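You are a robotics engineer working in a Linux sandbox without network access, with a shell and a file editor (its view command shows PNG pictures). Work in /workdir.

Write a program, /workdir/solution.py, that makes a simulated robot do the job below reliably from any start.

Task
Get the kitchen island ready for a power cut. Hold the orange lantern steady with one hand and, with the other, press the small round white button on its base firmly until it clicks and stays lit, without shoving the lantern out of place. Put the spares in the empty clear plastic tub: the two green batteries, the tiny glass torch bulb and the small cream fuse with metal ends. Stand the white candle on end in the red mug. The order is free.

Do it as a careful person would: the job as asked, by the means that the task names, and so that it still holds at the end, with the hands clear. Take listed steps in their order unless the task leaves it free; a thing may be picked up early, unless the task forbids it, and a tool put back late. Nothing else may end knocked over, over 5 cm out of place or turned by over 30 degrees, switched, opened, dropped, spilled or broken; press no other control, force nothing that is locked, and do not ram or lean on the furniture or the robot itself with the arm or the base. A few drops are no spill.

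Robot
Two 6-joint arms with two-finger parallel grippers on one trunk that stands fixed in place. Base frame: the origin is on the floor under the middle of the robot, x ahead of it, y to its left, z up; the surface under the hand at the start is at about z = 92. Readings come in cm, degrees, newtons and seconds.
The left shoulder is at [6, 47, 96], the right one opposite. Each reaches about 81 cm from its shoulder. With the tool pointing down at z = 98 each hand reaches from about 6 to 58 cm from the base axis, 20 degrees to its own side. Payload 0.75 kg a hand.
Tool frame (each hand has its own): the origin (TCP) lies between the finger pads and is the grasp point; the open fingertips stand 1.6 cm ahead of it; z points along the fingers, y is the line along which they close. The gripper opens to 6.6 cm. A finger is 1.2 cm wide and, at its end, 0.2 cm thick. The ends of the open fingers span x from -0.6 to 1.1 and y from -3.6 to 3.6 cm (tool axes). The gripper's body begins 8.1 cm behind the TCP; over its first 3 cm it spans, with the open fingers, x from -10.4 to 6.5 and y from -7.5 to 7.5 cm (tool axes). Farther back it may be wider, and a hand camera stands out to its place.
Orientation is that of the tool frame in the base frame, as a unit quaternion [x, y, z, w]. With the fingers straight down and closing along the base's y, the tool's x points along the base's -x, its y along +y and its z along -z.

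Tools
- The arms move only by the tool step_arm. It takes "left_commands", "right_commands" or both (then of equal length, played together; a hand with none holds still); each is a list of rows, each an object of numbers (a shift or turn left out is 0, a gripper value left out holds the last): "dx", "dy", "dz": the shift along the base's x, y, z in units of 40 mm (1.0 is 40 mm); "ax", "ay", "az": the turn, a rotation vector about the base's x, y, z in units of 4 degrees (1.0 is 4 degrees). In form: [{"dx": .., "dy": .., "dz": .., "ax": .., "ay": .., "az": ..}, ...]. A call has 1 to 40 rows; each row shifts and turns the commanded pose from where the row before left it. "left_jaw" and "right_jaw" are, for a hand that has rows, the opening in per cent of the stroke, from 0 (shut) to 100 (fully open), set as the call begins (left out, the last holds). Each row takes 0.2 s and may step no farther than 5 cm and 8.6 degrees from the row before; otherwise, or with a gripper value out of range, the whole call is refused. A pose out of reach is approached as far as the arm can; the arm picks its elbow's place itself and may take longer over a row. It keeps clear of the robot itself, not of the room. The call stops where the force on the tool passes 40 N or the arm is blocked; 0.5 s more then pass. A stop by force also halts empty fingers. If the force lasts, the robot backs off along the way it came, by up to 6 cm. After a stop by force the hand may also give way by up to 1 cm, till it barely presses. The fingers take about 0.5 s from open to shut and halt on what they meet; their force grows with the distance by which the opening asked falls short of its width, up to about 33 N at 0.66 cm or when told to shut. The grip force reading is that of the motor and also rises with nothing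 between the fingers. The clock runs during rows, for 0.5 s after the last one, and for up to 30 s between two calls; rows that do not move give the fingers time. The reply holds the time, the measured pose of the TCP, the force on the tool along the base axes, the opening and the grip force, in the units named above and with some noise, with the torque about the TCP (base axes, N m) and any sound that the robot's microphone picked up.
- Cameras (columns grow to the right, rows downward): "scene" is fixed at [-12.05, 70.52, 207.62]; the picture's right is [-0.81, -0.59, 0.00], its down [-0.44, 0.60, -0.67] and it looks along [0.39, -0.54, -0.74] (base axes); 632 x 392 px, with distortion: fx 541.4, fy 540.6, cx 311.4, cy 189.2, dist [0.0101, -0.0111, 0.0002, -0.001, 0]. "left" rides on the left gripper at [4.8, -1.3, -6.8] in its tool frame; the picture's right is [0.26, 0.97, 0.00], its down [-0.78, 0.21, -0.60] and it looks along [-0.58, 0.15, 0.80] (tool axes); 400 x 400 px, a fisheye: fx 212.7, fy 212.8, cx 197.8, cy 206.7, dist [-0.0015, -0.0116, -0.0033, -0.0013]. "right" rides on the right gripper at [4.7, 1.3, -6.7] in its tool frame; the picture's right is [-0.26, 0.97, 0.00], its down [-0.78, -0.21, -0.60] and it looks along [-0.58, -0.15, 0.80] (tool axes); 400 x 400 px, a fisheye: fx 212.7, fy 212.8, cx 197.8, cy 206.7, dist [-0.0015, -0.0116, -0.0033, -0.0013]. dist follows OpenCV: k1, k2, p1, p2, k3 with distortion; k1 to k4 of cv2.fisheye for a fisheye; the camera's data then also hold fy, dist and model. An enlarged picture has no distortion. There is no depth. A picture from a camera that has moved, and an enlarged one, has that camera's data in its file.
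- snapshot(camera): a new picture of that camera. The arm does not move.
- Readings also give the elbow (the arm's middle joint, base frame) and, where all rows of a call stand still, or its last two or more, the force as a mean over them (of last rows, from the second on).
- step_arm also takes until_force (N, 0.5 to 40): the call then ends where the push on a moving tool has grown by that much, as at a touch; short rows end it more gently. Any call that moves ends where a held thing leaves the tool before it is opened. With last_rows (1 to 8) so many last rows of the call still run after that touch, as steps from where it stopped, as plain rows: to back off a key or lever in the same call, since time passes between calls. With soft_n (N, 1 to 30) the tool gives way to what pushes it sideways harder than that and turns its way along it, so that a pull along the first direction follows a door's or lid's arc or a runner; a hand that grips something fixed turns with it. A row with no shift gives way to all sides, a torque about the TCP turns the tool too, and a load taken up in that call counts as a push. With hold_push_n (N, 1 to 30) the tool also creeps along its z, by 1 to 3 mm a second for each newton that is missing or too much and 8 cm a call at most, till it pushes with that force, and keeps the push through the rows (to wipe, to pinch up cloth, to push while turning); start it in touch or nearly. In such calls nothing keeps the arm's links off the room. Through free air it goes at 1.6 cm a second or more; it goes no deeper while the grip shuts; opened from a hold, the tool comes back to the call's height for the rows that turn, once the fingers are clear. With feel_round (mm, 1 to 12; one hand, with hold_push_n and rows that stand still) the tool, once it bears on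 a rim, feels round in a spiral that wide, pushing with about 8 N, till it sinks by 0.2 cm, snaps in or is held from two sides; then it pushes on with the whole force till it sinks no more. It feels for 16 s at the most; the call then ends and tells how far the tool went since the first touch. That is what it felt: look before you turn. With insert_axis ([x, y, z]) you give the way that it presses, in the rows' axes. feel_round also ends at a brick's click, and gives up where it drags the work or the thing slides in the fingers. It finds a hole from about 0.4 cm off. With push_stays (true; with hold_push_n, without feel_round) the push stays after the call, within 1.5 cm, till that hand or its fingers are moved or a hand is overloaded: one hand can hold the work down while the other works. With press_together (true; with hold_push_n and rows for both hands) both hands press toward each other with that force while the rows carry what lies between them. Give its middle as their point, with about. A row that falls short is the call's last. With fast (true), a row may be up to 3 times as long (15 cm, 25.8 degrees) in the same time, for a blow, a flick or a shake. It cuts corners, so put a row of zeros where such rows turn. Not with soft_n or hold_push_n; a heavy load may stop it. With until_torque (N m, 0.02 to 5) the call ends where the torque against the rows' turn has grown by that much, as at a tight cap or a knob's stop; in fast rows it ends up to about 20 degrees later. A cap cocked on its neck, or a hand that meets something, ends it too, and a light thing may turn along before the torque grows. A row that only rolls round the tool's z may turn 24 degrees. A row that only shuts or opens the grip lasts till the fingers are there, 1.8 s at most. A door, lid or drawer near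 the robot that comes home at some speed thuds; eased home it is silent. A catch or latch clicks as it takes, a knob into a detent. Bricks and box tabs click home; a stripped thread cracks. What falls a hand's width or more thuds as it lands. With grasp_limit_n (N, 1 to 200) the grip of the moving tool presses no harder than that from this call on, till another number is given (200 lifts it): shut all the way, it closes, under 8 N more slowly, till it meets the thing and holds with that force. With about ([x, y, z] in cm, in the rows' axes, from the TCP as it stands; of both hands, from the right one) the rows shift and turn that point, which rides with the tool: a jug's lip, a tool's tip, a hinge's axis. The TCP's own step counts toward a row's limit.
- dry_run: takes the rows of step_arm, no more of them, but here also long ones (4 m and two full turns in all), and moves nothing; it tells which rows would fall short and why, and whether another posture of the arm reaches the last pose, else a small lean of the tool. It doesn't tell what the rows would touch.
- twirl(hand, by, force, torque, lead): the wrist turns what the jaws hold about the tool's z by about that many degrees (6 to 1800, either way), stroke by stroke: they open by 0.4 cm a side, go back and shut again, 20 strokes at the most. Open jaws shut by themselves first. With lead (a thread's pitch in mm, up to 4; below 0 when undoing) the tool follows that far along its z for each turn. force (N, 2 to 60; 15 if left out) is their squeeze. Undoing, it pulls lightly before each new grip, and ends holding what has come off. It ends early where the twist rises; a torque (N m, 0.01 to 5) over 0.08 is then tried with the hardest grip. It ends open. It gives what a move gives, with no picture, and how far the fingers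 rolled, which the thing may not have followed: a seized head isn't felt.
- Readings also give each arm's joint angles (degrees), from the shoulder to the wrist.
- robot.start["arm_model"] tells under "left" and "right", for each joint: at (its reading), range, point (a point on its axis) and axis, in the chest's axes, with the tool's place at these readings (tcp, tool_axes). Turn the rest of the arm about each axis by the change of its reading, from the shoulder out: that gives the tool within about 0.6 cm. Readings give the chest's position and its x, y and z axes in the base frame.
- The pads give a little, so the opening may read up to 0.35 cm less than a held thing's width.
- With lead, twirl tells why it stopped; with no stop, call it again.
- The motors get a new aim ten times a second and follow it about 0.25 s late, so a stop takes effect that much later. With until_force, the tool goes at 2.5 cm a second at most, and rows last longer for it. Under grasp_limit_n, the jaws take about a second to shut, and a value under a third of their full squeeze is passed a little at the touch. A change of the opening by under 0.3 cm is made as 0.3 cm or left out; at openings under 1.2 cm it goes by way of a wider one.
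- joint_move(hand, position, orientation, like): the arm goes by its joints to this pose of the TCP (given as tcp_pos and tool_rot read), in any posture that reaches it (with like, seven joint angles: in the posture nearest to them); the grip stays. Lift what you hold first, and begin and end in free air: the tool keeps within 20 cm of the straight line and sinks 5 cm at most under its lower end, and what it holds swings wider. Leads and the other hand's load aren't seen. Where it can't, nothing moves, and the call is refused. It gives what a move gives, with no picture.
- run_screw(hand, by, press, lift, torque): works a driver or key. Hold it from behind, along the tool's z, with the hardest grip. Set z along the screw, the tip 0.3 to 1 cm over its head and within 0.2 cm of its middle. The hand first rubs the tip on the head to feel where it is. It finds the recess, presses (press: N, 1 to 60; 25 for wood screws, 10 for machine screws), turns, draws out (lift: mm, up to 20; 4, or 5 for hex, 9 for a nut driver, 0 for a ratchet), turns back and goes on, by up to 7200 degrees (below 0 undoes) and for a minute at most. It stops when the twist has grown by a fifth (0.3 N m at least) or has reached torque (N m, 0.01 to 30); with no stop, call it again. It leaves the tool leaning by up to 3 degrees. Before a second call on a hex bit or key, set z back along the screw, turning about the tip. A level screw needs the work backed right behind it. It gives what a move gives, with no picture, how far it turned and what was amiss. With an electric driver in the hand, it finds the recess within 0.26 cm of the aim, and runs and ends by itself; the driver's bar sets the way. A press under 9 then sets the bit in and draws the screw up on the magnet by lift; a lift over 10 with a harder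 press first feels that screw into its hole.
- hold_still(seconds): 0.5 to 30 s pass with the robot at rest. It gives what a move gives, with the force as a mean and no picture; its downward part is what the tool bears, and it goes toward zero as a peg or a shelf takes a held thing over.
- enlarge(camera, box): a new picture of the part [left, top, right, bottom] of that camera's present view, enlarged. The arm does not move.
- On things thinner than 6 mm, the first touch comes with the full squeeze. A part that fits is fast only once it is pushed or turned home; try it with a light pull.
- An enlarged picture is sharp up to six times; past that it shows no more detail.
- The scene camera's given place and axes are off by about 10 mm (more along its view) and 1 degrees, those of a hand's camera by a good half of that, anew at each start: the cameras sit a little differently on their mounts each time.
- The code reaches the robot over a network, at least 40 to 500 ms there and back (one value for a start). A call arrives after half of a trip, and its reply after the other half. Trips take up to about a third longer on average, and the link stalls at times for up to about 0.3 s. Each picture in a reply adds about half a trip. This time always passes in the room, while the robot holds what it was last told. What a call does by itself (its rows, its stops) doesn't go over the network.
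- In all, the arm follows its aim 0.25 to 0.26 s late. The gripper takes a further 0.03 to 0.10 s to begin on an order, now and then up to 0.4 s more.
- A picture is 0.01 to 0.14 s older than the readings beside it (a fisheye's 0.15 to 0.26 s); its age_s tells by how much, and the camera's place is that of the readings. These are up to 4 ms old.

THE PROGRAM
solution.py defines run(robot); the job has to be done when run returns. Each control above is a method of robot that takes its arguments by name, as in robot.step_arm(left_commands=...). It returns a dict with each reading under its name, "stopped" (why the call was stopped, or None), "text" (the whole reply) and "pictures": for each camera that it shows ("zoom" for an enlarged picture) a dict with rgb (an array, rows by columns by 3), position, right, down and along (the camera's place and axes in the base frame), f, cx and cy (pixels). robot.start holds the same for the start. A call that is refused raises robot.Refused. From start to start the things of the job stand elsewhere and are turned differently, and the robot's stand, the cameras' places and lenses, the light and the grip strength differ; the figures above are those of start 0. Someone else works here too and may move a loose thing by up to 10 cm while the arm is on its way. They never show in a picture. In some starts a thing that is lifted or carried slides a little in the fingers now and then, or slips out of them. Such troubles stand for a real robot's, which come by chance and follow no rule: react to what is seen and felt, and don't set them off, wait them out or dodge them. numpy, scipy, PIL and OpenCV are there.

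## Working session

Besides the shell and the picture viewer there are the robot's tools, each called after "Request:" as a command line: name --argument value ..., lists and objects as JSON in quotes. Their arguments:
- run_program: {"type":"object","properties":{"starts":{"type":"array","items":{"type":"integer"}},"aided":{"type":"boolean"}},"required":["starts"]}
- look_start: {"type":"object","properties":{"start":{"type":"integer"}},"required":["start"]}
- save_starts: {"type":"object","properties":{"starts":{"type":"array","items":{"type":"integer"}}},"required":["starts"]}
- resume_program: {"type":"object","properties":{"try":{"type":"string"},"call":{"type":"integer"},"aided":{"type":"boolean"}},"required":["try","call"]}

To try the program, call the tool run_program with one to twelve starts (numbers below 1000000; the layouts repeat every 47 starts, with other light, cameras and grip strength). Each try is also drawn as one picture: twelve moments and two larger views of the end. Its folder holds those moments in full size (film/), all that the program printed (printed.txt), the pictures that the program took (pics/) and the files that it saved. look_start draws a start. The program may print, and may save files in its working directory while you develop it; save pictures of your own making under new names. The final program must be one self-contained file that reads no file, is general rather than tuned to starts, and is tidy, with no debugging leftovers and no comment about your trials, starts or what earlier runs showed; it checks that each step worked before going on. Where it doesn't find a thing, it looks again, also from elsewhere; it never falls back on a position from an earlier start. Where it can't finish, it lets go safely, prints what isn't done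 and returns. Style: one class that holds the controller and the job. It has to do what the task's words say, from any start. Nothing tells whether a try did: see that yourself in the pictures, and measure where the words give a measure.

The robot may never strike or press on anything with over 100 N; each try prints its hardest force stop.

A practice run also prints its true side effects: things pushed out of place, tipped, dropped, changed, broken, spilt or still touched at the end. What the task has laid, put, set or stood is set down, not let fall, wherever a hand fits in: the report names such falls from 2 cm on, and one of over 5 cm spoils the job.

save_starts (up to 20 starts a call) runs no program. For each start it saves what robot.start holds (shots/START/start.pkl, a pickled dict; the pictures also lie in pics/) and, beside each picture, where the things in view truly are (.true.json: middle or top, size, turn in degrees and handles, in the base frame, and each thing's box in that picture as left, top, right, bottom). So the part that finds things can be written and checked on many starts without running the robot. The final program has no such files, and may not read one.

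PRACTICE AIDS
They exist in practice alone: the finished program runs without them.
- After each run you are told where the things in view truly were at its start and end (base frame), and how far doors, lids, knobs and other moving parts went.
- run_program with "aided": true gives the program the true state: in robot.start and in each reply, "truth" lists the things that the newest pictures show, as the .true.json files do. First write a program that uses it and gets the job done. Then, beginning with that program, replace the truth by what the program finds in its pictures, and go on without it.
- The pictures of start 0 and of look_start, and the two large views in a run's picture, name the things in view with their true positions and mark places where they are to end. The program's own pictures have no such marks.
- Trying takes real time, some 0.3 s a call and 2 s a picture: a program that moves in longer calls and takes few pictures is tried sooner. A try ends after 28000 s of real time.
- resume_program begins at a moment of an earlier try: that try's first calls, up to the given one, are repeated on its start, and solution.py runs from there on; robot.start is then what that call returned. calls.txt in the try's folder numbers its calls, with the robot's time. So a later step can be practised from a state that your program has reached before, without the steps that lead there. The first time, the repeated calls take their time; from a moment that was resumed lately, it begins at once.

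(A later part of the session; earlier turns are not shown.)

```bash
cd /workdir; ls; ls src dev; wc -l src/*.py; cat src/35_find.py
```

```text
dev
pics
runs
shots
solution.py
src
start0
dev:
__pycache__
aid.py
aims.py
ba0.py
ba1.py
base.py
build.sh
calls.py
data.py
edges.pkl
edit.py
evalfind.py
exp_lantern1.py
feas.py
feas2.py
feas3.py
feas4.py
full.py
grip.py
harness.py
job.py
lant.py
lantern_only.py
lastpics.py
m.png
montage.py
o.txt
owed.py
phantom.py
pics.py
reach.py
reg0.py
rel.py
replay.py
show.sh
showsurvey.py
stiff.py
tab.py
trace_job.py
truth.py
verdict.py
why.py

src:
00_head.py
10_geom.py
20_views.py
30_things.py
35_find.py
40_ctrl.py
50_see.py
60_track.py
70_carry.py
80_lantern.py
90_main.py
99_run.py
    42 src/00_head.py
   246 src/10_geom.py
   259 src/20_views.py
   130 src/30_things.py
   218 src/35_find.py
   289 src/40_ctrl.py
   209 src/50_see.py
   131 src/60_track.py
   234 src/70_carry.py
   232 src/80_lantern.py
    50 src/90_main.py
     4 src/99_run.py
  2044 total


# ---------------------------------------------------------- finding things

def ramp(value, low, high):
    return np.clip((value - low) / (high - low), 0, 1)


# How much a pixel has of each colour, from its log brightness, red/green and green/blue.
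COLOURS = {
    "orange": lambda level, red, yellow: ramp(red, 0.22, 0.48) * ramp(yellow, 0.02, 0.25) * ramp(level, -1.9, -1.3),
    "red": lambda level, red, yellow: ramp(red, 0.15, 0.55) * ramp(yellow - 0.2 * red, 0.12, -0.08),
    "green": lambda level, red, yellow: ramp(red, -0.12, -0.4),
    "black": lambda level, red, yellow: ramp(level, -0.6, -1.5) * ramp(np.hypot(red, yellow), 0.7, 0.3),
    "brass": lambda level, red, yellow: (ramp(yellow - 0.4 * level, 0.15, 0.6)
                                         * ramp(red, 0.65, 0.45) * ramp(red, -0.25, -0.05)),
    "cream": lambda level, red, yellow: ramp(yellow, 0.0, 0.16) * ramp(level, -0.35, -0.05) * ramp(red, 0.35, 0.2),
    "white": lambda level, red, yellow: 3 * ramp(level, -0.15, 0.7) * ramp(np.hypot(red, yellow), 0.35, 0.2),
    "pale": lambda level, red, yellow: ramp(red, 0.45, 0.22) * ramp(level, -1.5, -1.0),
    "wax": lambda level, red, yellow: ramp(red, 0.4, 0.2) * ramp(level, -1.1, -0.6) * ramp(yellow, -0.06, 0.0),
    "wood": lambda level, red, yellow: (ramp(red, 0.08, 0.22) * ramp(red, 0.55, 0.4)
                                        * ramp(yellow, 0.1, 0.27) * ramp(level, -1.3, -0.9)),
    "haze": lambda level, red, yellow: (2.5 * ramp(red + yellow, 0.08, -0.17)
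                                        * ramp(np.hypot(red, yellow), 0.4, 0.25) * ramp(level, -0.9, -0.6)),
}

# How each kind looks, as cylinders (colour, weight, from, to, radius) in its own frame.
LOOKS = {
    "lantern": [("orange", 3, (0, 0, 19.4), (0, 0, 20.4), 5.3), ("orange", 3, (0, 0, 0.2), (0, 0, 10.6), 5.95),
                ("black", 1, (-3, 0, BAR), (3, 0, BAR), 0.5), ("black", 0.5, (-4.1, 0, 21), (-4.1, 0, 25.4), 0.5),
                ("black", 0.5, (4.1, 0, 21), (4.1, 0, 25.4), 0.5), ("wood", 0.7, (8.1, 0, 2.6), (10.9, 0, 2.6), 1.0),
                ("pale", 0.3, (7.2, 0, 3.6), (7.2, 0, 8), 0.5), ("pale", 0.7, (0, -6, 4.5), BUTTON, 0.95)],
    "mug": [("red", 4, (0, 0, 0.3), (0, 0, 9), 3.85), ("red", 0.5, (4.4, 0, 7.5), (6.8, 0, 7.5), 0.55),
            ("red", 0.5, (7.2, 0, 3), (7.2, 0, 7), 0.5)],
    "tub": [("haze", 1, (0, 0, 0.3), (0, 0, TUB_HEIGHT), TUB_CORNER - 0.15)],
    "battery": [("green", 3, (0, 0, 0), (0, 0, 5.9), 1.68), ("pale", 0.5, (0, 0, 5.9), (0, 0, 6.1), 0.45)],
    "lying battery": [("green", 1, (-2.95, 0, 1.7), (2.95, 0, 1.7), 1.68)],
    "fuse": [("brass", 1, (1.4, 0, 0.7), (2.5, 0, 0.7), 0.68), ("brass", 1, (-2.5, 0, 0.7), (-1.4, 0, 0.7), 0.68),
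             ("cream", 1.5, (-1.4, 0, 0.7), (1.4, 0, 0.7), 0.7)],
    "bulb": [("brass", 1.5, (-1.4, 0, 0.45), (-0.2, 0, 0.45), 0.46), ("white", 1, (0, 0, 0.6), (1.15, 0, 0.6), 0.52)],
    "candle": [("white", 3, (-8, 0, 1.05), (8, 0, 1.05), 1.03), ("white", 1, (-8, 0, 1.05), (-6.5, 0, 1.05), 1.03),
               ("white", 1, (6.5, 0, 1.05), (8, 0, 1.05), 1.03)],
    "standing candle": [("wax", 1, (0, 0, 6.5), (0, 0, 9.5), 1.03)],
}
LOOKS["button"] = LOOKS["lantern"][-1:]

# The least likeness that counts as a find.
ENOUGH = {"lantern": 0.35, "mug": 0.28, "tub": 0.44, "battery": 0.33, "lying battery": 0.4, "fuse": 0.33,
          "bulb": 0.46, "candle": 0.55, "standing candle": 0.25, "button": 0.45}


def colour_map(view, colour):
    """Per pixel: how much it has of a colour, and whether it shows the room."""
    if colour not in view.cues:
        view.cues[colour] = np.dstack([COLOURS[colour](*np.moveaxis(tones(view), -1, 0)), view.seen]).astype(np.float32)
    return view.cues[colour]


def silhouette(start, end, radius, eyes, straight):
    """Points on a cylinder's outline as each eye sees it, the ways out of it there, and their shares of it.

    With straight, the cylinder is widened to a box with round corners.
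    """
    axis, middle, size = unit(end - start), (start + end) / 2, length(end - start)
    along = ((eyes - middle) @ axis)[:, None, None]
    aside = (eyes - middle)[:, None] - along * axis
    front = unit(aside)
    side = np.cross(axis, front)
    half = np.arccos(np.minimum((radius + straight) / length(aside)[..., None], 1))
    arc = np.linspace(-1, 1, 25 if straight else 13)[1::2, None]
    count = int(np.clip(size / radius, 2, 6))
    pieces = []
    for sign in (-1, 1):
        faces = sign * along > size / 2
        span = np.where(faces, np.pi - half, half)
        angle = np.pi * faces + span * arc
        spokes = np.cos(angle) * front + np.sin(angle) * side
        pieces.append((sign * size / 2 * axis, spokes,
                       np.cross(axis, spokes) * (radius + straight) * 2 * span / len(arc)))
        spokes = np.repeat(np.cos(half) * front + sign * np.sin(half) * side, count, axis=1)
        pieces.append((np.linspace(-size / 2, size / 2, 2 * count + 1)[1::2, None] * axis, spokes,
                       np.broadcast_to(axis * size / count * (half > 0), spokes.shape)))
    offsets = np.hstack([shift + radius * spokes + straight * np.clip(2 * spokes, -1, 1)
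                         for shift, spokes, _ in pieces])
    across = np.cross(np.hstack([piece[2] for piece in pieces]), unit(middle + offsets - eyes[:, None]))
    shares = length(across)
    return (middle + offsets, unit(across) * np.sign(np.sum(across * offsets, axis=-1, keepdims=True)),
            shares / (shares.sum(1, keepdims=True) + 1e-9))


def contrast(view, part, origins, facings, slack, straight=0.0):
    """For poses of a part: its colour's contrast across its outline, and how much of that the view shows."""
    colour, _, start, end, radius = part
    eyes = np.einsum("ni,nij->nj", view.position - origins, facings)
    points, outward, shares = silhouette(np.array(start, float), np.array(end, float), radius, eyes, straight)
    pixel = length(eyes - start)[:, None, None] / view.focal[0]
    step = np.minimum(np.maximum(slack, 1.5 * pixel), 0.8 * (radius + straight))
    inner, outer = (sample(colour_map(view, colour), project(view, origins[:, None] + ends @ facings.swapaxes(1, 2)))
                    for ends in (points - step * outward, points + np.maximum(step, slack) * outward))
    shown = shares * inner[..., 1] * outer[..., 1] * np.minimum(0.3 * (radius + straight) / pixel[..., 0], 1)
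    return np.sum(shown * np.clip(inner[..., 0] - outer[..., 0], -1, 1), axis=1), shown.sum(1)


def likeness(kind, views, origins, facings, slack):
    """How well a kind of thing at some poses fits the views, from 0 to 1."""
    score = 0
    for part in LOOKS[kind]:
        fits, shown = np.array([contrast(view, part, origins, facings, slack, TUB_STRAIGHT * (kind == "tub"))
                                for view in views]).swapaxes(0, 1)
        trust = 0.3 + np.clip(fits / (shown + 0.05), 0, 1)
        score += part[1] * np.sum(trust * fits, axis=0) / np.maximum(np.sum(trust * shown, axis=0), 0.5)
    return score / sum(part[1] for part in LOOKS[kind])


def agreement(thing, views):
    """How well a thing's main part fits the view that it fits worst."""
    fits, shown = np.hstack([contrast(view, LOOKS[thing.kind][0], thing.centre[None], about(2, [thing.yaw]), 0.3)
                             for view in views])
    return np.min((fits + 0.1) / (shown + 0.15))


def size_of(kind):
    """The radius of a kind's main part, and how far its parts stand out from its middle."""
    if kind == "tub":
        return TUB_STRAIGHT, TUB_STRAIGHT + TUB_CORNER
    return LOOKS[kind][0][4], max(length(np.array(end[:2], float)) for part in LOOKS[kind] for end in part[2:4]) + 0.5


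def climb(score, spread, slack, finest, random):
    """Finds the small change that scores best, by drawing changes round the best ones so far."""
    change = np.zeros(len(spread))
    for share in (1, 0.75, 0.55, 0.4, 0.3, 0.2):
        changes = change + share * np.array(spread) * random.normal(size=(150, len(spread)))
        scores = score(changes, max(share * slack, finest))
        weights = np.exp(50 * (scores - scores.max()))
        change = weights @ changes / weights.sum()
    return change, float(score(change[None], 1.5 * finest)[0])


def settle(thing, views, spread, random, free_height=False, both_ends=True):
    """The thing at the pose nearby that fits the views best. The candle moves lengthwise only if both ends show."""
    kind, (radius, extent) = thing.kind, size_of(thing.kind)
    middle = on(thing, LOOKS[kind][0][2:4]).mean(0)
    views = [view for view in views if unit(middle - view.position) @ view.axes[:, 2] > 0.3]
    if not views:
        return make_thing(kind, thing.centre, thing.yaw)
    turns = kind not in ("battery", "standing candle", "button")
    spreads = spread * np.array([3 * both_ends if kind == "candle" else 1, 1, free_height, turns * 57 / extent])

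    def scores(changes, slack):
        origins, facings = on(thing, changes[:, :3]), about(2, thing.yaw + changes[:, 3])
        return likeness(kind, views, origins, facings, slack) - 0.01 * changes[:, 2] ** 2

    change, score = climb(scores, spreads, 0.6 * spread, min(0.2 * radius, 0.3), random)
    return make_thing(kind, on(thing, change[:3]), wrap(thing.yaw + change[3]), score)


def likeliest(kind, views, low, high, free, random):
    """The best fit of a kind of thing in a part of the worktop, or None; free tells which spots to try."""
    colour, _, start, end, _ = LOOKS[kind][0]
    radius, extent = size_of(kind)
    cell, core = min(0.7 * radius, 1.2), (np.array(start) + end) / 2
    spots = plane_grid(low, ((high - low) / cell).astype(int) + 1, core[2], cell)
    values = np.array([sample(colour_map(view, colour), project(view, spots)) for view in views])
    amount = np.sum(values[..., 0] * values[..., 1], axis=0) / (values[..., 1].sum(0) + 0.5)
    strength = (blur(amount, 0.4 * radius / cell) - 0.8 * blur(amount, 2 * radius / cell))[free(spots)]
    yaws = np.linspace(0, 360, int(np.clip(4 * extent / cell, 1, 24)), endpoint=False)
    cores = spots[free(spots)][np.argsort(-strength)[:int(2500 * cell ** -1.5 / len(yaws))]]

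    def turned(cores, yaws, slack):
        origins, yaws = (cores[:, None] - about(2, yaws) @ core).reshape(-1, 3), np.tile(yaws, len(cores))
        return origins, yaws, likeness(kind, views, origins, about(2, yaws), slack)

    found = []
    origins, yaws, scores = turned(cores, yaws, 0.8 * cell) if len(cores) else (None, None, np.zeros(1))
    while len(found) < 6 and scores.max() > 0.1:
        best = scores.argmax()
        thing = settle(make_thing(kind, origins[best], yaws[best]), views, 0.7 * cell, random)
        scores[length(origins - origins[best]) < 1.5 * radius + 0.3 * extent] = 0
        rivals = turned(on(thing, [core]), thing.yaw + np.arange(0, 360, 7.5), 0.5 * cell)
        best = rivals[2].argmax()
        found += [thing, settle(make_thing(kind, rivals[0][best], rivals[1][best]), views, 0.3 * cell, random)]
    return max(found, key=lambda thing: thing.score, default=None)


def facing_evidence(lantern, views):
    """How surely the views show the lantern's crank and button on this side rather than the opposite one."""
    facings, evidence = about(2, lantern.yaw + np.array([0, 180])), np.zeros(2)
    for part in LOOKS["lantern"][-3:]:
        for view in views:
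            fits, shown = contrast(view, part, np.array([lantern.centre] * 2), facings, 0.35)
            outward = facings @ unit(np.multiply(part[3], [1, 1, 0]))
            toward = unit(view.position - lantern.centre - facings @ part[3]) * outward
            evidence += part[1] * (fits - 0.35 * shown) * ramp(toward.sum(1), 0.1, 0.3)
    return evidence[0] - evidence[1]


def hiding(view, things):
    """A view in which what some things cover counts as unseen."""
    seen = view.seen.copy()
    for thing in things:
        for start, end, radius in SHAPES[thing.kind]:
            ends = on(thing, [start, end])
            rims = np.vstack([ring(tip, ends[1] - ends[0], radius + 0.2) for tip in ends])
            if (unit(rims - view.position) @ view.axes[:, 2]).min() > 0:
                paint(seen, project(view, rims), 0)
    return SimpleNamespace(**{**vars(view), "seen": seen, "cues": {"tones": tones(view)}})


def wick_contrast(view, tip, outward):
    """How clearly a view shows a short, thin line that stands out from a candle's end."""
    across = unit(np.cross(outward, tip - view.position))
    along, aside = np.arange(-0.8, 2.4, 0.04)[:, None, None], np.linspace(-0.45, 0.45, 31)[:, None]
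    tone = sample(tones(view), project(view, tip + along * outward + aside * across)) * [1, 2, 3]
    tone = cv2.blur(tone, (1, 7))
    left, right = tone[:, 3:-3] - tone[:, :-6], tone[:, 3:-3] - tone[:, 6:]
    ridge = np.maximum(length(left + right) - length(left - right), 0)
    return max(np.max(ridge[first:first + 8].min(0) - ridge[first + 28:first + 42].mean(0)) for first in range(8, 36))
```

```bash
cd /workdir; cat src/50_see.py src/60_track.py
```

```text
    # -- seeing

    def mask_arms(self, view, own=None):
        """Marks the robot's arms as hiding the room, then takes the view's colour balance."""
        for arm in self.arms:
            q = self.joints(arm)
            load = arm.held.spheres if arm.held else np.zeros((0, 4))
            centres, radii = arm_spheres(arm, q, arm.opening, load)
            if arm is own:
                tcp, tool = self.pose(arm)
                for side in (-1, 1):
                    paint(view.seen, project(view, tcp + finger_outline(side, arm.opening) @ tool.T), 0)
                first = len(radii) - len(load)
                centres, radii = np.vstack([centres[:8], centres[first:]]), np.r_[radii[:8], radii[first:]]
            for centre, radius in zip(centres, radii + 0.6 * (arm is not own)):
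                if unit(centre - view.position) @ view.axes[:, 2] > 0.3:
                    paint(view.seen, project(view, ring(centre, centre - view.position, 1.15 * radius, 12)), 0)
        if view.model == "fisheye":
            rows, cols = np.indices(view.seen.shape)
            off_centre = np.hypot(cols - view.centre[0], rows - view.centre[1])
            view.seen[(off_centre > view.focal[0]) | (rows > view.centre[1] + 0.58 * view.focal[1])] = 0
        view.seen = grow(view.seen, -2)
        view.white = worktop_colour(view)
        return view

    def scene_picture(self, picture):
        return moved(make_view(picture), self.scene_error)

    def scene_view(self, points, detail=0.09):
        """One view of some points, joined from enlargements that resolve detail cm."""
        whole = self.scene_picture(self.robot.start["pictures"]["scene"])
        size = np.array(whole.rgb.shape[1::-1])
        zoom = np.clip(np.median(length(points - whole.position)) / whole.focal[0] / detail, 1.2, 5.8)
        pixels = np.clip(project(whole, points.reshape(-1, 3)), 0, size - 1)
        pixels = pixels[((pixels > 0) & (pixels < size - 1)).all(1)]
        if not len(pixels):
            return None
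        tile, low, high = size / zoom, pixels.min(0) - 2, pixels.max(0) + 2
        tiles = []
        for top in spaced(low[1], high[1], tile[1]):
            row = pixels[(pixels[:, 1] >= top) & (pixels[:, 1] <= top + tile[1]), 0]
            for left in spaced(row.min() - 2, row.max() + 2, tile[0]) if len(row) else ():
                corner = np.clip([left, top], 0, size - tile)
                box = np.round(np.r_[corner, corner + tile]).astype(int).tolist()
                tiles.append(self.scene_picture(self.call("enlarge", camera="scene", box=box)["pictures"]["zoom"]))
        return self.mask_arms(tiles[0] if len(tiles) == 1 else mosaic(tiles, whole))

    def hand_picture(self, arm, picture):
        """A hand camera's picture, placed where the camera is thought to be."""
        view = make_view(picture)
        view.read_axes, read_tool = view.axes, view.axes @ arm.lens_axes.T
        view.motors = self.read_joints(arm, (view.position - read_tool @ arm.lens, read_tool))
        tcp, tool = self.pose(arm, view.motors + arm.offsets)
        view.position, view.axes = tcp + tool @ (arm.lens + arm.lens_error), tool @ arm.lens_axes
        view.arm, view.points = arm, None
        return self.mask_arms(view, arm)

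    def magnified(self, view, point, radius):
        """An enlargement round a point of the view that a hand camera has just taken."""
        half = np.clip(radius * view.focal[0] / length(point - view.position), 34, 150)
        middle = np.clip(project(view, point), half, view.rgb.shape[0] - half)
        box = np.round(np.r_[middle - half, middle + half]).astype(int).tolist()
        zoom = make_view(self.call("enlarge", camera=view.arm.name, box=box)["pictures"]["zoom"])
        zoom.position, zoom.axes = view.position, view.axes @ view.read_axes.T @ zoom.axes
        return self.mask_arms(zoom, view.arm)

    def tool_of(self, view):
        """The tool's pose, from the pose of its camera."""
        tool = view.axes @ view.arm.lens_axes.T
        return view.position - tool @ (view.arm.lens + view.arm.lens_error), tool

    def learn_pose(self, view):
        """Refits an arm's joint offsets to all its registered views, and keeps what the newest leaves over."""
        arm = view.arm
        arm.fixes.append((view.motors, *self.tool_of(view)))
        motors, tcps, tools = (np.array(part) for part in zip(*arm.fixes))

        def misfit(offsets):
            tcp, tool = forward(arm, motors + offsets)
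            return np.hstack([tcps - tcp, turn_between(tool, tools)])

        arm.offsets = least_squares(lambda x: np.r_[(misfit(x) / POSE_SPREAD).ravel(), x / JOINT_SPREAD],
                                    arm.offsets, loss="soft_l1").x
        arm.slip = misfit(arm.offsets)[-1]

    def extend_chart(self, view):
        """Adds what a view shows of the grain where the chart has none yet."""
        found = grain(view)
        if found is not None:
            window, points, _, pattern, _ = found
            slope = 2.2 if view.model is None else 1.2
            steep = length((points - view.position)[..., :2]) < slope * (view.position[2] - TOP)
            blank = (self.chart[window] == 0) & (points[..., 0] > self.edge + 0.6)
            self.chart[window] = np.where(blank & steep, pattern, self.chart[window])

    def glance(self, arm):
        return self.hand_picture(arm, self.call("snapshot", camera=arm.name)["pictures"][arm.name])

    def snap(self, arm):
        """Takes a hand picture and, where the chart allows, corrects the hand's pose by it."""
        view = self.glance(arm)
        fixed = register(self.chart, view, 1.0 if len(arm.fixes) > 2 else 2.5)
        if fixed is None:
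            return view
        self.learn_pose(fixed)
        if fixed.position[2] > TOP + 14:
            self.extend_chart(fixed)
        return fixed

    def vantage(self, arm, point, distance, toward=-UP, slant=30, without=()):
        """A posture from which the hand camera sees a point well, looking roughly along toward, or None."""
        count = 2500
        rays = unit(toward + self.random.normal(0, np.radians(slant) / 1.5, (count, 3)))
        beside_fingers = unit(arm.lens_axes @ [0, -0.42, 1])
        tools = frame(rays, self.random.normal(size=(count, 3))) @ frame(beside_fingers, [0, 1.0, 0]).T
        lenses = point - rays * distance * self.random.uniform(0.9, 1.25, (count, 1))
        q, ease = self.postures(arm, lenses - tools @ arm.lens, tools)
        cost = length(rays - toward) * 60 / slant + effort(self.joints(arm), q) + 0.1 * np.maximum(12 - ease, 0)
        solids = self.solids(arm, without)
        for i in [i for i in np.argsort(cost) if ease[i] > 2][:150]:
            sight = np.linspace(point - 2.5 * rays[i], lenses[i], 25)
            if clearance(sight, 0, solids) > 0.7 and self.gap(arm, q[i], self.solids(arm)) > 3:
                return q[i]
        return None

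    def look_at(self, arm, point, distance, **options):
        """Brings a hand camera to see a point and takes a picture, or gives None."""
        for _ in range(2):
            posture = self.vantage(arm, point, distance, **options)
            path = None if posture is None else self.route(arm, posture)
            if path is not None:
                self.travel(arm, posture, path)
                return self.snap(arm)
        return None

    # -- the first survey

    def survey(self):
        """Charts the worktop, calibrates the cameras and finds the things."""
        glimpses = [self.hand_picture(arm, self.robot.start["pictures"][arm.name]) for arm in self.arms]
        for arm in self.arms:
            folded = self.rest_posture(arm)
            self.drive(arm, [np.r_[self.joints(arm)[0], folded[1:]], folded])
        scene = self.scene_view(plane_grid(WORK_LOW, (WORK_HIGH - WORK_LOW).astype(int) // 2 + 1, cell=2))
        self.edge = front_edge(scene)
        self.extend_chart(scene)
        self.things = list(filter(None, [self.detect("lantern", [scene])]))
        views = [register(self.chart, view, 3.0) for view in glimpses]
        for arm, glimpse, first in zip(self.arms, glimpses, views[:]):
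            if first is not None:
                self.learn_pose(first)
            own = [glimpse]
            for inward, aside in ((18, 42), (17, 22), (9, 6)):
                spot = at_height([self.edge + inward, aside * np.sign(arm.shoulder[1])], 0)
                own.append(self.look_at(arm, spot, 30))
            self.calibrate_friction(arm)
            self.park(arm)
            own = [view for view in own if view is not None]
            self.calibrate_lens(arm, own)
            views += own[1:]
        self.take_stock(self.calibrate_scene(scene, [view for view in views if view and view.points is not None]))

    def calibrate_lens(self, arm, views):
        """Finds where the hand camera truly sits on its hand."""
        for _ in range(3):
            in_tool = [SimpleNamespace(**{**vars(view), "position": arm.lens, "axes": arm.lens_axes}) for view in views]
            error = camera_offset(in_tool, arm.opening)
            if error is not None:
                arm.lens_error = error
                return
            spot = at_height([self.edge + 8, arm.shoulder[1] * self.random.uniform(0.7, 1.1)], 0)
            views = list(filter(None, views + [self.look_at(arm, spot, 18)]))
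        raise Setback(f"the {arm.name} camera does not show the fingertips")

    def calibrate_scene(self, scene, views):
        """Fits the scene camera's pose to the hand views, redraws the chart and gives all views anew."""
        picks = [np.linspace(0, len(view.points) - 1, 40).astype(int) for view in views]

        def placed(values):
            camera, result = moved(scene, values[:6]), []
            for i, view in enumerate(views):
                arm, first = view.arm, 6 + 6 * (view.arm is self.arms[1])
                tcp, tool = forward(arm, view.motors + values[first:first + 6])
                rays = (view.points[picks[i]] - scene.position) @ scene.axes @ camera.axes.T
                lens = SimpleNamespace(**{**vars(view), "position": tcp + tool @ (arm.lens + arm.lens_error),
                                          "axes": tool @ arm.lens_axes})
                result.append((moved(lens, values[18 + 6 * i:24 + 6 * i]),
                               camera.position + rays * (TOP - camera.position[2]) / rays[:, 2:]))
            return result

        spread = np.r_[np.ones(6), JOINT_SPREAD, JOINT_SPREAD, np.tile(POSE_SPREAD, len(views))]

        def misfit(values):
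            errors = [project(view, points) - view.pixels[pick] for (view, points), pick in zip(placed(values), picks)]
            return np.r_[np.ravel(errors) / 0.7, values / spread]

        start = np.r_[np.zeros(6), self.arms[0].offsets, self.arms[1].offsets, np.zeros(6 * len(views))]
        values = least_squares(misfit, start, method="lm", x_scale=spread, max_nfev=12 * len(start)).x
        self.scene_error = values[:6]
        scene, views = moved(scene, values[:6]), [view for view, _ in placed(values)]
        self.chart[:], self.edge = 0, front_edge(scene)
        for arm in self.arms:
            arm.fixes = []
        for view in [scene] + views:
            self.extend_chart(view)
        for view in views:
            self.learn_pose(view)
        return [scene] + views

    # -- keeping track of the things

    def known(self, kind):
        """The first thing of a kind that is known and not yet where it belongs, or None."""
        return next((thing for thing in self.things if thing.kind.endswith(kind) and not thing.home), None)

    def contents(self, kind):
        """The things that have been put in the tub or the mug."""
        return [thing for thing in self.things
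                if thing.home and kind == ("mug" if thing.kind.endswith("candle") else "tub")]

    def unhidden(self, views, without=(), point=None):
        """Views in which the known things, or those in front of a point, count as unseen."""
        return [hiding(view, [thing for thing in self.besides(without) if point is None or thing.kind == "battery"
                              or length(thing.centre - view.position) < length(point - view.position) + 3])
                for view in views]

    def detect(self, kind, views, point=None, reach=13.0, without=()):
        """Finds a thing of a kind, besides the known ones, near a point or anywhere. Gives None if there is none."""
        low, high = np.array([self.edge - 1, WORK_LOW[1]]), np.array([self.edge + FREE_DEPTH + 4, WORK_HIGH[1]])
        if point is not None:
            low, high = np.maximum(low, point[:2] - reach), np.minimum(high, point[:2] + reach)
        taken = [cylinder(*on(thing, part[:2]), part[2])
                 for thing in self.besides(without) for part in SHAPES[thing.kind]]
        if not views or (high - low).min() < 1:
            return None
        views = self.unhidden(views, without)
        thing = likeliest(kind, views, low, high, lambda at: clearance(at[..., None, :], 0, taken) > 0.4, self.random)
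        if thing is None or thing.score < ENOUGH[kind]:
            return None
        if kind == "lantern" and facing_evidence(thing, views) < 0:
            thing.yaw = wrap(thing.yaw + 180)
        return thing

    def sight(self, kind, views, point, **options):
        """Like detect, but finds a battery whether it stands or lies."""
        shapes = ("battery", "lying battery") if kind.endswith("battery") else (kind,)
        found = [self.detect(shape, views, point, **options) for shape in shapes]
        views = self.unhidden(views, options.get("without", ()))
        return max(filter(None, found), default=None,
                   key=lambda thing: agreement(thing, views) + 0.1 * (thing.kind == "battery"))

    def take_stock(self, views):
        """Finds all things in the views of the survey."""
        self.things = []
        for kind in ("lantern", "mug", "battery", "battery", "tub", "candle", "fuse", "bulb"):
            self.things += filter(None, [self.detect(kind, views)])

    def review(self, view=None):
        """Notes where a tall thing has been moved to, by a view or a new one of the scene camera."""
        view = view or self.mask_arms(self.scene_picture(self.call("snapshot", camera="scene")["pictures"]["scene"]))
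        for thing in self.things:
            if thing.kind in ("lantern", "mug", "battery") and not thing.home:
                if settle(thing, [view], 0.5, self.random).score < 0.6 * ENOUGH[thing.kind]:
                    found = self.detect(thing.kind, [view], thing.centre, without=[thing])
                    if found and found.score > 1.25 * ENOUGH[thing.kind] and length(found.centre - thing.centre) > 2.5:
                        thing.centre, thing.yaw = found.centre, found.yaw

    def obtain(self, kind):
        """A thing of a kind that is yet to be dealt with. If none is known it is searched for, ever more widely."""
        last, views = self.last_seen.get(kind), []
        spots = [] if last is None else [last] * 2
        spots += [at_height([self.edge + self.random.uniform(8, 22), y], 0) for y in (20, -5, 42, -30, -50, 8, -18, 30)]
        for count, spot in enumerate(spots):
            if self.known(kind) or self.vain_searches.count(kind) > 2:
                break
            near = last if count < 2 else None
            for arm in sorted(self.arms, key=lambda arm: length(arm.shoulder - spot))[:1 + (count == 1)]:
                self.park(self.other(arm))
                toward = unit(spot - arm.shoulder + self.random.normal(0, 25, 3) - 90 * UP)
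                views += filter(None, [self.look_at(arm, spot, 27, toward=toward)])
            if count in (0, 2):
                self.park(arm)
                corner, size = (WORK_LOW, WORK_HIGH - WORK_LOW) if near is None else (near[:2] - 13, np.full(2, 26))
                views += filter(None, [self.scene_view(plane_grid(corner, size.astype(int) // 2 + 1, cell=2))])
            thing = self.sight(kind, views, near)
            if thing:
                thing.credit = 2 * (last is not None and length(thing.centre - last) < 1.5)
                for content in self.contents(kind):
                    content.centre = content.centre + thing.centre - last
                self.things.append(thing)
        if not self.known(kind):
            self.vain_searches.append(kind)
            raise Setback(f"no {kind} is to be seen")
        return self.known(kind)

    def forget(self, thing):
        self.things, self.last_seen[thing.kind.split()[-1]] = self.besides([thing]), thing.centre

    def confirm(self, thing, views):
        """Corrects a thing's pose by close views. It is a setback if they do not show it there."""
        inside = self.contents("tub") if thing.kind == "tub" else []
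        views = self.unhidden(filter(None, views), [thing] + inside, thing.centre)
        found = settle(thing, views, 0.7, self.random, both_ends=len(views) > 1)
        if found.score > 0.8 * ENOUGH[thing.kind] and length(found.centre - thing.centre) < 2.5:
            thing.centre, thing.yaw = found.centre, found.yaw
        elif thing.credit:
            thing.credit -= 1
        else:
            self.forget(thing)
            raise Setback(f"the {thing.kind} does not show where it was")

    def overview(self, thing):
        """An enlargement of a thing from the scene camera."""
        reach, height = size_of(thing.kind)[1] + 3, max(part[3][2] for part in LOOKS[thing.kind]) + 2
        corners = [[x, y, z] for x in (-reach, reach) for y in (-reach, reach) for z in (0, height)]
        return self.scene_view(thing.centre + corners, detail=0.13)

    def look_at_end(self, candle, side):
        """A view of one end of the candle from somewhere above, and an enlargement of that end."""
        tip = on(candle, [8 * side, 0, 1.05])
        arm = min(self.arms, key=lambda arm: length(arm.shoulder - tip))
        self.park(self.other(arm))
        view = self.look_at(arm, tip, 15, toward=unit(self.random.normal(-UP, 0.2)), slant=20, without=[candle])
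        if view is None:
            raise Setback("the candle's end cannot be seen")
        self.confirm(candle, [view])
        return view, self.magnified(view, on(candle, [8 * side, 0, 1.05]), 2.8)

    def find_wick(self, candle):
        """Looks at both ends of the candle until the wick shows, and makes the candle's x axis point to it."""
        clarity = np.zeros(2)
        for _ in range(4):
            views, ends = zip(*[self.look_at_end(candle, side) for side in (1, -1)])
            self.confirm(candle, views)
            clarity += [wick_contrast(end, on(candle, [8 * side, 0, 1.05]), side * heading(candle.yaw))
                        for end, side in zip(ends, (1, -1))]
            if clarity.max() > 0.08 + 2 * clarity.min():
                break
        candle.yaw = wrap(candle.yaw + 180 * (clarity[1] > clarity[0]))
```

```bash
cd /workdir; cat src/70_carry.py src/90_main.py src/99_run.py src/00_head.py
```

```text
    # -- picking and placing

    def tub_places(self, kind, tub, facings):
        """Random poses for a spare in the tub, what each costs and the way up from it.

        The less room a pose leaves for batteries that are yet to come, the more it costs.
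        """
        small, solids, count = kind in SMALL, self.standing()[1:], len(facings)
        drop = 0.35 * small + 3.5 * self.random.random(count) ** 3
        facings = facings @ turn(small * self.random.normal(0, 10, (count, 3)))
        centres, radii = thing_spheres(kind)
        centres = centres @ np.swapaxes(facings, 1, 2)
        lowest = (centres[..., 2] - radii).min(1) if small else 0
        origins = on(tub, np.c_[self.random.uniform(-4, 4, (count, 2)), TUB_FLOOR + drop - lowest])
        room, below = (room_for(kind, origins - fall * UP, facings, solids) for fall in (0, drop[:, None]))
        costs = (1.3 if small else 2) * drop + 3 * (drop > 1.6) + 4 * np.exp(-np.maximum(below, -0.8) / 0.5)
        costs[drop - lowest > 3.9] = np.inf
        if not any(thing.kind.endswith("battery") for thing in self.contents("tub")):
            spots = on(tub, plane_grid([-3.2, -3.2], (9, 9), TUB_FLOOR - TOP, 0.8).reshape(-1, 3))
            spots = spots[room_for("battery", spots, np.eye(3), solids) > 0.3]
            apart = np.min([length((origins + centre)[:, None, :2] - spots[:, :2])
                            for centre in centres.swapaxes(0, 1)], axis=0)
            left = ramp(apart - radii[0] - GRIPS["battery"][0] / 2, 0.3, 1.3).sum(1)
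            costs += 15 * (1 - left / (len(spots) + 1)) if small else 12 * np.exp(-left / 4)
        return origins, facings, np.where(room > 0.25, costs, np.inf), (TUB_HEIGHT + 2.5 - drop[:, None]) * UP

    def mug_places(self, kind, mug, facings):
        """Poses for the candle on its foot in the mug, what each costs and the way up from it."""
        facings = facings @ about(1, -90)
        origins = mug.centre + MUG_FLOOR * UP - facings @ SHAPES[kind][0][0]
        return origins, facings, np.zeros(len(facings)), np.tile(10.5 * UP, (len(facings), 1))

    def worktop_places(self, kind, worktop, facings):
        """Random poses on the free worktop, what each costs and the way up from it."""
        origins = self.random.uniform([self.edge + 8, -45, TOP], [self.edge + 22, 45, TOP], (len(facings), 3))
        room = room_for(kind, origins, facings, self.standing() + [lambda p: p[..., 0] - self.edge + 1])
        costs = 6 * np.exp(-np.abs(room) / 3) + np.maximum(length(origins - worktop.centre) - 45, 0) / 2
        return origins, facings, np.where(room > 2, costs, np.inf), np.tile(7 * UP, (len(facings), 1))

    def rate_grasps(self, arm, thing, solids, strength=0.0, count=4000, lifting=True):
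        """The possible ones of some random grasps, in the thing's own frame, with their ways in and their costs."""
        tcp, tool, cost = grasps(thing.kind, self.random, count, lifting)
        back, facing = 7 * unit(UP - tool[:, 2, 1, None] * tool[..., 1] - tool[..., 2]), about(2, thing.yaw)
        way, reach = self.reach_costs(arm, on(thing, tcp), facing @ tool, back @ facing.T, strength)
        cost = self.with_gaps(arm, way, cost + reach, solids, GRIPS[thing.kind][1], most=max(1500, count // 3))
        options = SimpleNamespace(tcp=tcp, tool=tool, back=back, way=way.swapaxes(0, 1), cost=cost)
        return among(options, np.isfinite(cost))

    def plan_place(self, arm, thing, grasp, target, count=40000):
        """The cheapest way to set a thing down with one of some grasps: in the tub, in the mug or on the worktop."""
        if not len(grasp.cost):
            return None
        grasp = among(grasp, np.arange(count) % len(grasp.cost))
        places = {"tub": self.tub_places, "mug": self.mug_places, "worktop": self.worktop_places}[target.kind]
        outstretched = bearing(target.centre - arm.shoulder) - bearing(grasp.tool[..., 2])
        facings = about(2, self.random.normal(outstretched, self.random.choice([25, 140], count)))
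        origin, facing, cost, back = places(thing.kind, target, facings)
        for tried in arm.held.tried if arm.held else ():
            cost += 6 * np.exp(-(length(origin - tried) / 2.5) ** 2)
        tcp, tool = origin + np.einsum("nij,nj->ni", facing, grasp.tcp), facing @ grasp.tool
        way, reach = self.reach_costs(arm, tcp, tool, back)
        cost = self.with_gaps(arm, way, grasp.cost + cost + reach + effort(grasp.way[:, -1], way[-1]),
                              self.solids(arm, [thing]), GRIPS[thing.kind][0] + 1, most=count // 5)
        best = cost.argmin()
        return SimpleNamespace(arm=arm, grasp=among(grasp, best), origin=origin[best], tcp=tcp[best], tool=tool[best],
                               back=back[best], posture=way[-1, best], cost=cost[best])

    def approach(self, arm, thing, grasp):
        """Opens the fingers for a thing and brings them to where the way in to a grasp begins."""
        self.park(self.other(arm))
        if abs(self.width(arm) - GRIPS[thing.kind][1]) > 0.3:
            self.set_jaw(arm, GRIPS[thing.kind][1])
        self.travel(arm, grasp.way[-1])

    def close_in(self, arm, thing, grasp, short=0.0):
        """Moves along the way in to a grasp, up to a share of it short of its end."""
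        tool = about(2, thing.yaw) @ grasp.tool
        arm.way_out = on(thing, grasp.tcp + grasp.back), tool
        self.glide(arm, on(thing, grasp.tcp + short * grasp.back), tool, 0.4 if short else 0.2)

    def grip(self, arm, thing, grasp):
        """Shuts the fingers on a thing. It is a setback if they do not come to its width."""
        width, opening, force = GRIPS[thing.kind]
        if not -0.5 < self.set_jaw(arm, 0, force) - width < 0.4:
            self.set_jaw(arm, opening)
            raise Setback(f"the grip on the {thing.kind} failed")
        arm.held = SimpleNamespace(thing=thing, grasp=grasp, width=arm.opening, posture=self.joints(arm),
                                   spheres=np.zeros((0, 4)), tried=[])

    def check_grip(self, arm):
        """It is a setback if the fingers have lost what they held."""
        if arm.held and self.width(arm) < 0.55 * arm.held.width:
            thing, arm.held = arm.held.thing, None
            self.set_jaw(arm, GRIPS[thing.kind][1])
            if thing.kind == "lantern":
                self.bear(arm, np.zeros(3), self.joints(arm))
            else:
                thing.centre, self.let_go = at_height(self.pose(arm)[0], 0), thing
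                self.forget(thing)
            raise Setback(f"the {thing.kind} has slipped out of the {arm.name} hand")

    def lower(self, arm, tcp, tool, beyond):
        """Lowers a load to a pose, or some cm beyond it, until it is felt to rest. Gives its height above the pose."""
        self.glide(arm, tcp + 0.9 * UP, tool, within=0.25)
        (here, tool), lag = self.pose(arm), 0
        while lag < 0.3 and here[2] > tcp[2] - beyond + 0.1:
            goal = here - min(0.45, here[2] - tcp[2] + beyond) * UP
            self.drive(arm, self.line(arm, self.joints(arm), goal, tool), pace=0.5)
            here, tool = self.pose(arm)
            lag = max(lag + here[2] - goal[2] - 0.1, 0)
        self.check_grip(arm)
        return here[2] - tcp[2]

    def release(self, arm, opening):
        """Lets go of the held thing where it is, and notes its pose."""
        (tcp, tool), thing, grasp = self.pose(arm), arm.held.thing, arm.held.grasp
        facing = tool @ grasp.tool.T
        thing.centre, thing.yaw = at_height(tcp - facing @ grasp.tcp, 0), bearing(facing[:, 0])
        self.set_jaw(arm, opening)
        arm.held, self.things = None, self.besides([thing]) + [thing]

    def put(self, arm, target):
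        """Sets the held thing down at a target, and tells whether there was a way to."""
        thing, grasp, tried = arm.held.thing, among(arm.held.grasp, None), arm.held.tried
        grasp.way, inside = self.joints(arm)[None, None], target.kind != "worktop"
        place = cheapest([self.plan_place(arm, thing, grasp, target)])
        if place is None or inside and len(tried) > 2:
            return False
        self.travel(arm, place.posture)
        view, planned = self.snap(arm), target.centre
        if inside:
            self.confirm(target, [view, self.overview(target)])
        tcp = place.tcp + target.centre - planned
        self.check_grip(arm)
        self.glide(arm, tcp + place.back, place.tool, within=0.7)
        arm.way_out = tcp + place.back, place.tool
        tried.append(place.origin)
        height = self.lower(arm, tcp, place.tool, beyond={"candle": 0.9, "battery": 0.2}.get(thing.kind, 0))
        if height > 0.8 and len(tried) == 1:
            raise Setback(f"the {thing.kind} comes to rest too high")
        self.release(arm, STROKE if target.kind == "mug" else GRIPS[thing.kind][0] + 1)
        if inside:
            thing.home, self.let_go = True, thing
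        if target.kind == "mug":
            thing.kind, thing.centre = "standing candle", target.centre
        self.withdraw(arm)
        return True

    def pick(self, thing, targets):
        """Takes a thing up so that it can be set down at the first possible one of some targets."""
        if thing.kind == "candle":
            self.find_wick(thing)
        for target in targets:
            for count in (4000, 40000):
                options = ((arm, self.rate_grasps(arm, thing, self.solids(arm), count=count)) for arm in self.arms)
                plan = cheapest(self.plan_place(arm, thing, grasp, target) for arm, grasp in options)
                if plan:
                    return self.take(plan.arm, thing, plan.grasp)
        raise Setback(f"no hand can take the {thing.kind}")

    def take(self, arm, thing, grasp):
        """Closes in on a thing, checking its place on the way, grips it and lifts it."""
        self.approach(arm, thing, grasp)
        for short in (0.45, 0):
            self.confirm(thing, [self.snap(arm)])
            self.close_in(arm, thing, grasp, short)
        self.grip(arm, thing, grasp)
        centres, radii = thing_spheres(thing.kind)
        arm.held.spheres, self.things = np.c_[(centres - grasp.tcp) @ grasp.tool, radii], self.besides([thing])
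        self.withdraw(arm)
        self.check_grip(arm)
        return arm

    def deliver(self, kind, container, count=1):
        """Sees to it that a container holds count things of a kind.

        A thing goes by way of the worktop if it needs another grip or the other arm.
        """
        container = self.obtain(container)
        self.check_delivery(container)
        while sum(thing.kind.endswith(kind) for thing in self.contents(container.kind)) < count:
            nearby = worktop_before(min(self.arms, key=lambda arm: length(arm.shoulder - container.centre)))
            laden = next((arm for arm in self.arms if arm.held), None)
            arm = laden or self.pick(self.obtain(kind), [container, nearby])
            if not self.put(arm, container):
                self.put(arm, nearby)
                raise Setback(f"the {kind} has to be gripped anew")
            self.check_delivery(container)

    def look_into(self, container):
        """Views of a container from a hand above it and from the scene camera. Corrects its pose by them."""
        arm = min(self.arms, key=lambda arm: length(self.pose(arm)[0] - container.centre))
        above = self.look_at(arm, container.centre + 4 * UP, 18, slant=20,
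                             without=[container] + self.contents(container.kind))
        self.park(arm)
        views = [view for view in (above, self.overview(container)) if view]
        self.confirm(container, views)
        return views

    def shows_inside(self, thing, container, views):
        """Whether views show a thing in a container. Notes where it has come to rest."""
        found = self.sight("standing candle" if container.kind == "mug" else thing.kind, views, container.centre,
                           reach=4.8 if container.kind == "tub" else 2.8, without=[thing, container])
        if found:
            thing.kind, thing.centre, thing.yaw = found.kind, found.centre, found.yaw
        return bool(found)

    def check_delivery(self, container):
        """Looks for the thing that last left a hand, if that was at a container.

        One that slipped has to show inside. One that was set down inside may be hidden, but must not show outside.
        """
        thing = self.let_go
        if thing and length(thing.centre - container.centre) < 12:
            views = self.look_into(container)
            self.let_go = None
            if self.shows_inside(thing, container, views):
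                thing.home, self.things = True, self.besides([thing]) + [thing]
            elif thing.home:
                stray = self.sight(thing.kind.split()[-1], views, container.centre)
                if stray and stray.score > 1.2 * ENOUGH[stray.kind]:
                    self.things = self.besides([thing]) + [stray]
                    raise Setback(f"the {stray.kind} lies beside the {container.kind}")
            for other in self.contents(container.kind):
                if other is not thing:
                    self.shows_inside(other, container, views)
        self.let_go = None

    def unload(self):
        """Sets down on the worktop whatever the hands still hold."""
        for arm in self.arms:
            if arm.held and not self.put(arm, worktop_before(arm)):
                raise Setback(f"there is no room for the {arm.held.thing.kind}")

    # -- the job as a whole

    def recover(self):
        """Brings the hands clear of the things and the empty ones to rest, and looks for things that have moved."""
        self.call("hold_still", seconds=1.0)
        for arm in sorted(self.arms, key=lambda arm: arm.held is not None):
            self.check_grip(arm)
            if self.holds_lantern(arm):
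                self.let_go_of_handle(arm)
            self.withdraw(arm)
        for arm in self.arms:
            self.park(arm)
        self.review()

    def attempt(self, step, *arguments, tries=7):
        """Carries out a step, afresh after each setback, and tells whether it worked."""
        for _ in range(tries):
            try:
                if self.things:
                    self.recover()
                step(*arguments)
                return True
            except Exception as trouble:
                self.report(trouble)
        return False

    def report(self, trouble):
        print(f"Setback: {trouble}.")

    def run(self):
        """Does the whole job, comes back once to the steps that failed, and prints what is not done."""
        steps = {"put the fuse in the tub": (self.deliver, "fuse", "tub"),
                 "put the bulb in the tub": (self.deliver, "bulb", "tub"),
                 "put one battery in the tub": (self.deliver, "battery", "tub"),
                 "put the other battery in the tub": (self.deliver, "battery", "tub", 2),
                 "stand the candle in the mug": (self.deliver, "candle", "mug"),
                 "light the lantern": (self.light_lantern,)}
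        undone = list(steps)
        if self.attempt(self.survey, tries=3):
            for name in 2 * undone:
                if name in undone and self.attempt(*steps[name]):
                    undone.remove(name)
                elif name in undone and not self.attempt(self.unload):
                    break
            if not self.attempt(self.restore_lantern, tries=12):
                undone.append("put the lantern back as it stood")
            if not self.attempt(self.unload, tries=12):
                undone.append("clear the hands")
        print("Not done: " + "; ".join(undone) + "." if undone else "The job is done.")


def run(robot):
    PowerCutJob(robot).run()
"""Gets the kitchen island ready for a power cut.

The scene camera's pictures are joined into a chart of the worktop's grain.
Each hand picture is matched to that chart, which tells where the hand truly
is. Things are found by fitting simple solids to their colours and edges, and
every move is planned against those solids.

Lengths are in cm, angles in degrees and forces in N, all in the base frame.
"""
from types import SimpleNamespace

import cv2
import numpy as np
from scipy.optimize import least_squares
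from scipy.spatial.transform import Rotation

TOP = 92.0                              # height of the worktop
UP = np.array([0.0, 0.0, 1.0])
DOWN = np.diag([-1.0, 1.0, -1.0])       # the tool, pointing straight down
CELL = 0.12                             # size of a cell of the chart
CHART_LOW = np.array([20.0, -80.0])
CHART_SHAPE = (600, 1320)
WORK_LOW, WORK_HIGH = np.array([28.0, -62.0]), np.array([74.0, 60.0])
FREE_DEPTH = 28.0                       # of the worktop's front strip, which holds only the job's things

STROKE = 6.6                            # full opening of a gripper
TIP = np.array([0.25, 0.0, 1.6])        # middle of the fingertips, tool frame
TIP_HALF_WIDTH = 0.5
JOINT_SPREAD = np.array([1.5, 1.0, 1.0, 4.0, 1.5, 2.0])    # likely errors of the joints' readings
STIFFNESS = np.array([6.0, 2.6, 7.0, 1.2, 0.9, 0.4])       # of the joints, N m a degree
JOINT_WEIGHTS = np.array([2.0, 1.5, 1.2, 0.5, 0.7, 0.3])   # how much each joint's turn sweeps
POSE_SPREAD = np.array([0.2, 0.2, 0.2, 0.5, 0.5, 0.5])     # likely errors of the pose once those are known

BAR = 26.2                              # height of the lantern's handle
BUTTON = np.array([0.0, -6.6, 4.5])     # middle of the button's face, lantern frame
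TUB_STRAIGHT, TUB_CORNER, TUB_HEIGHT = 3.7, 2.2, 7.0
TUB_FLOOR, MUG_FLOOR = 0.4, 0.6
RELIEF = 6.0                            # share of the lantern's weight that a hand takes up to move it


class Setback(Exception):
    """A step did not work and may be tried afresh."""
```

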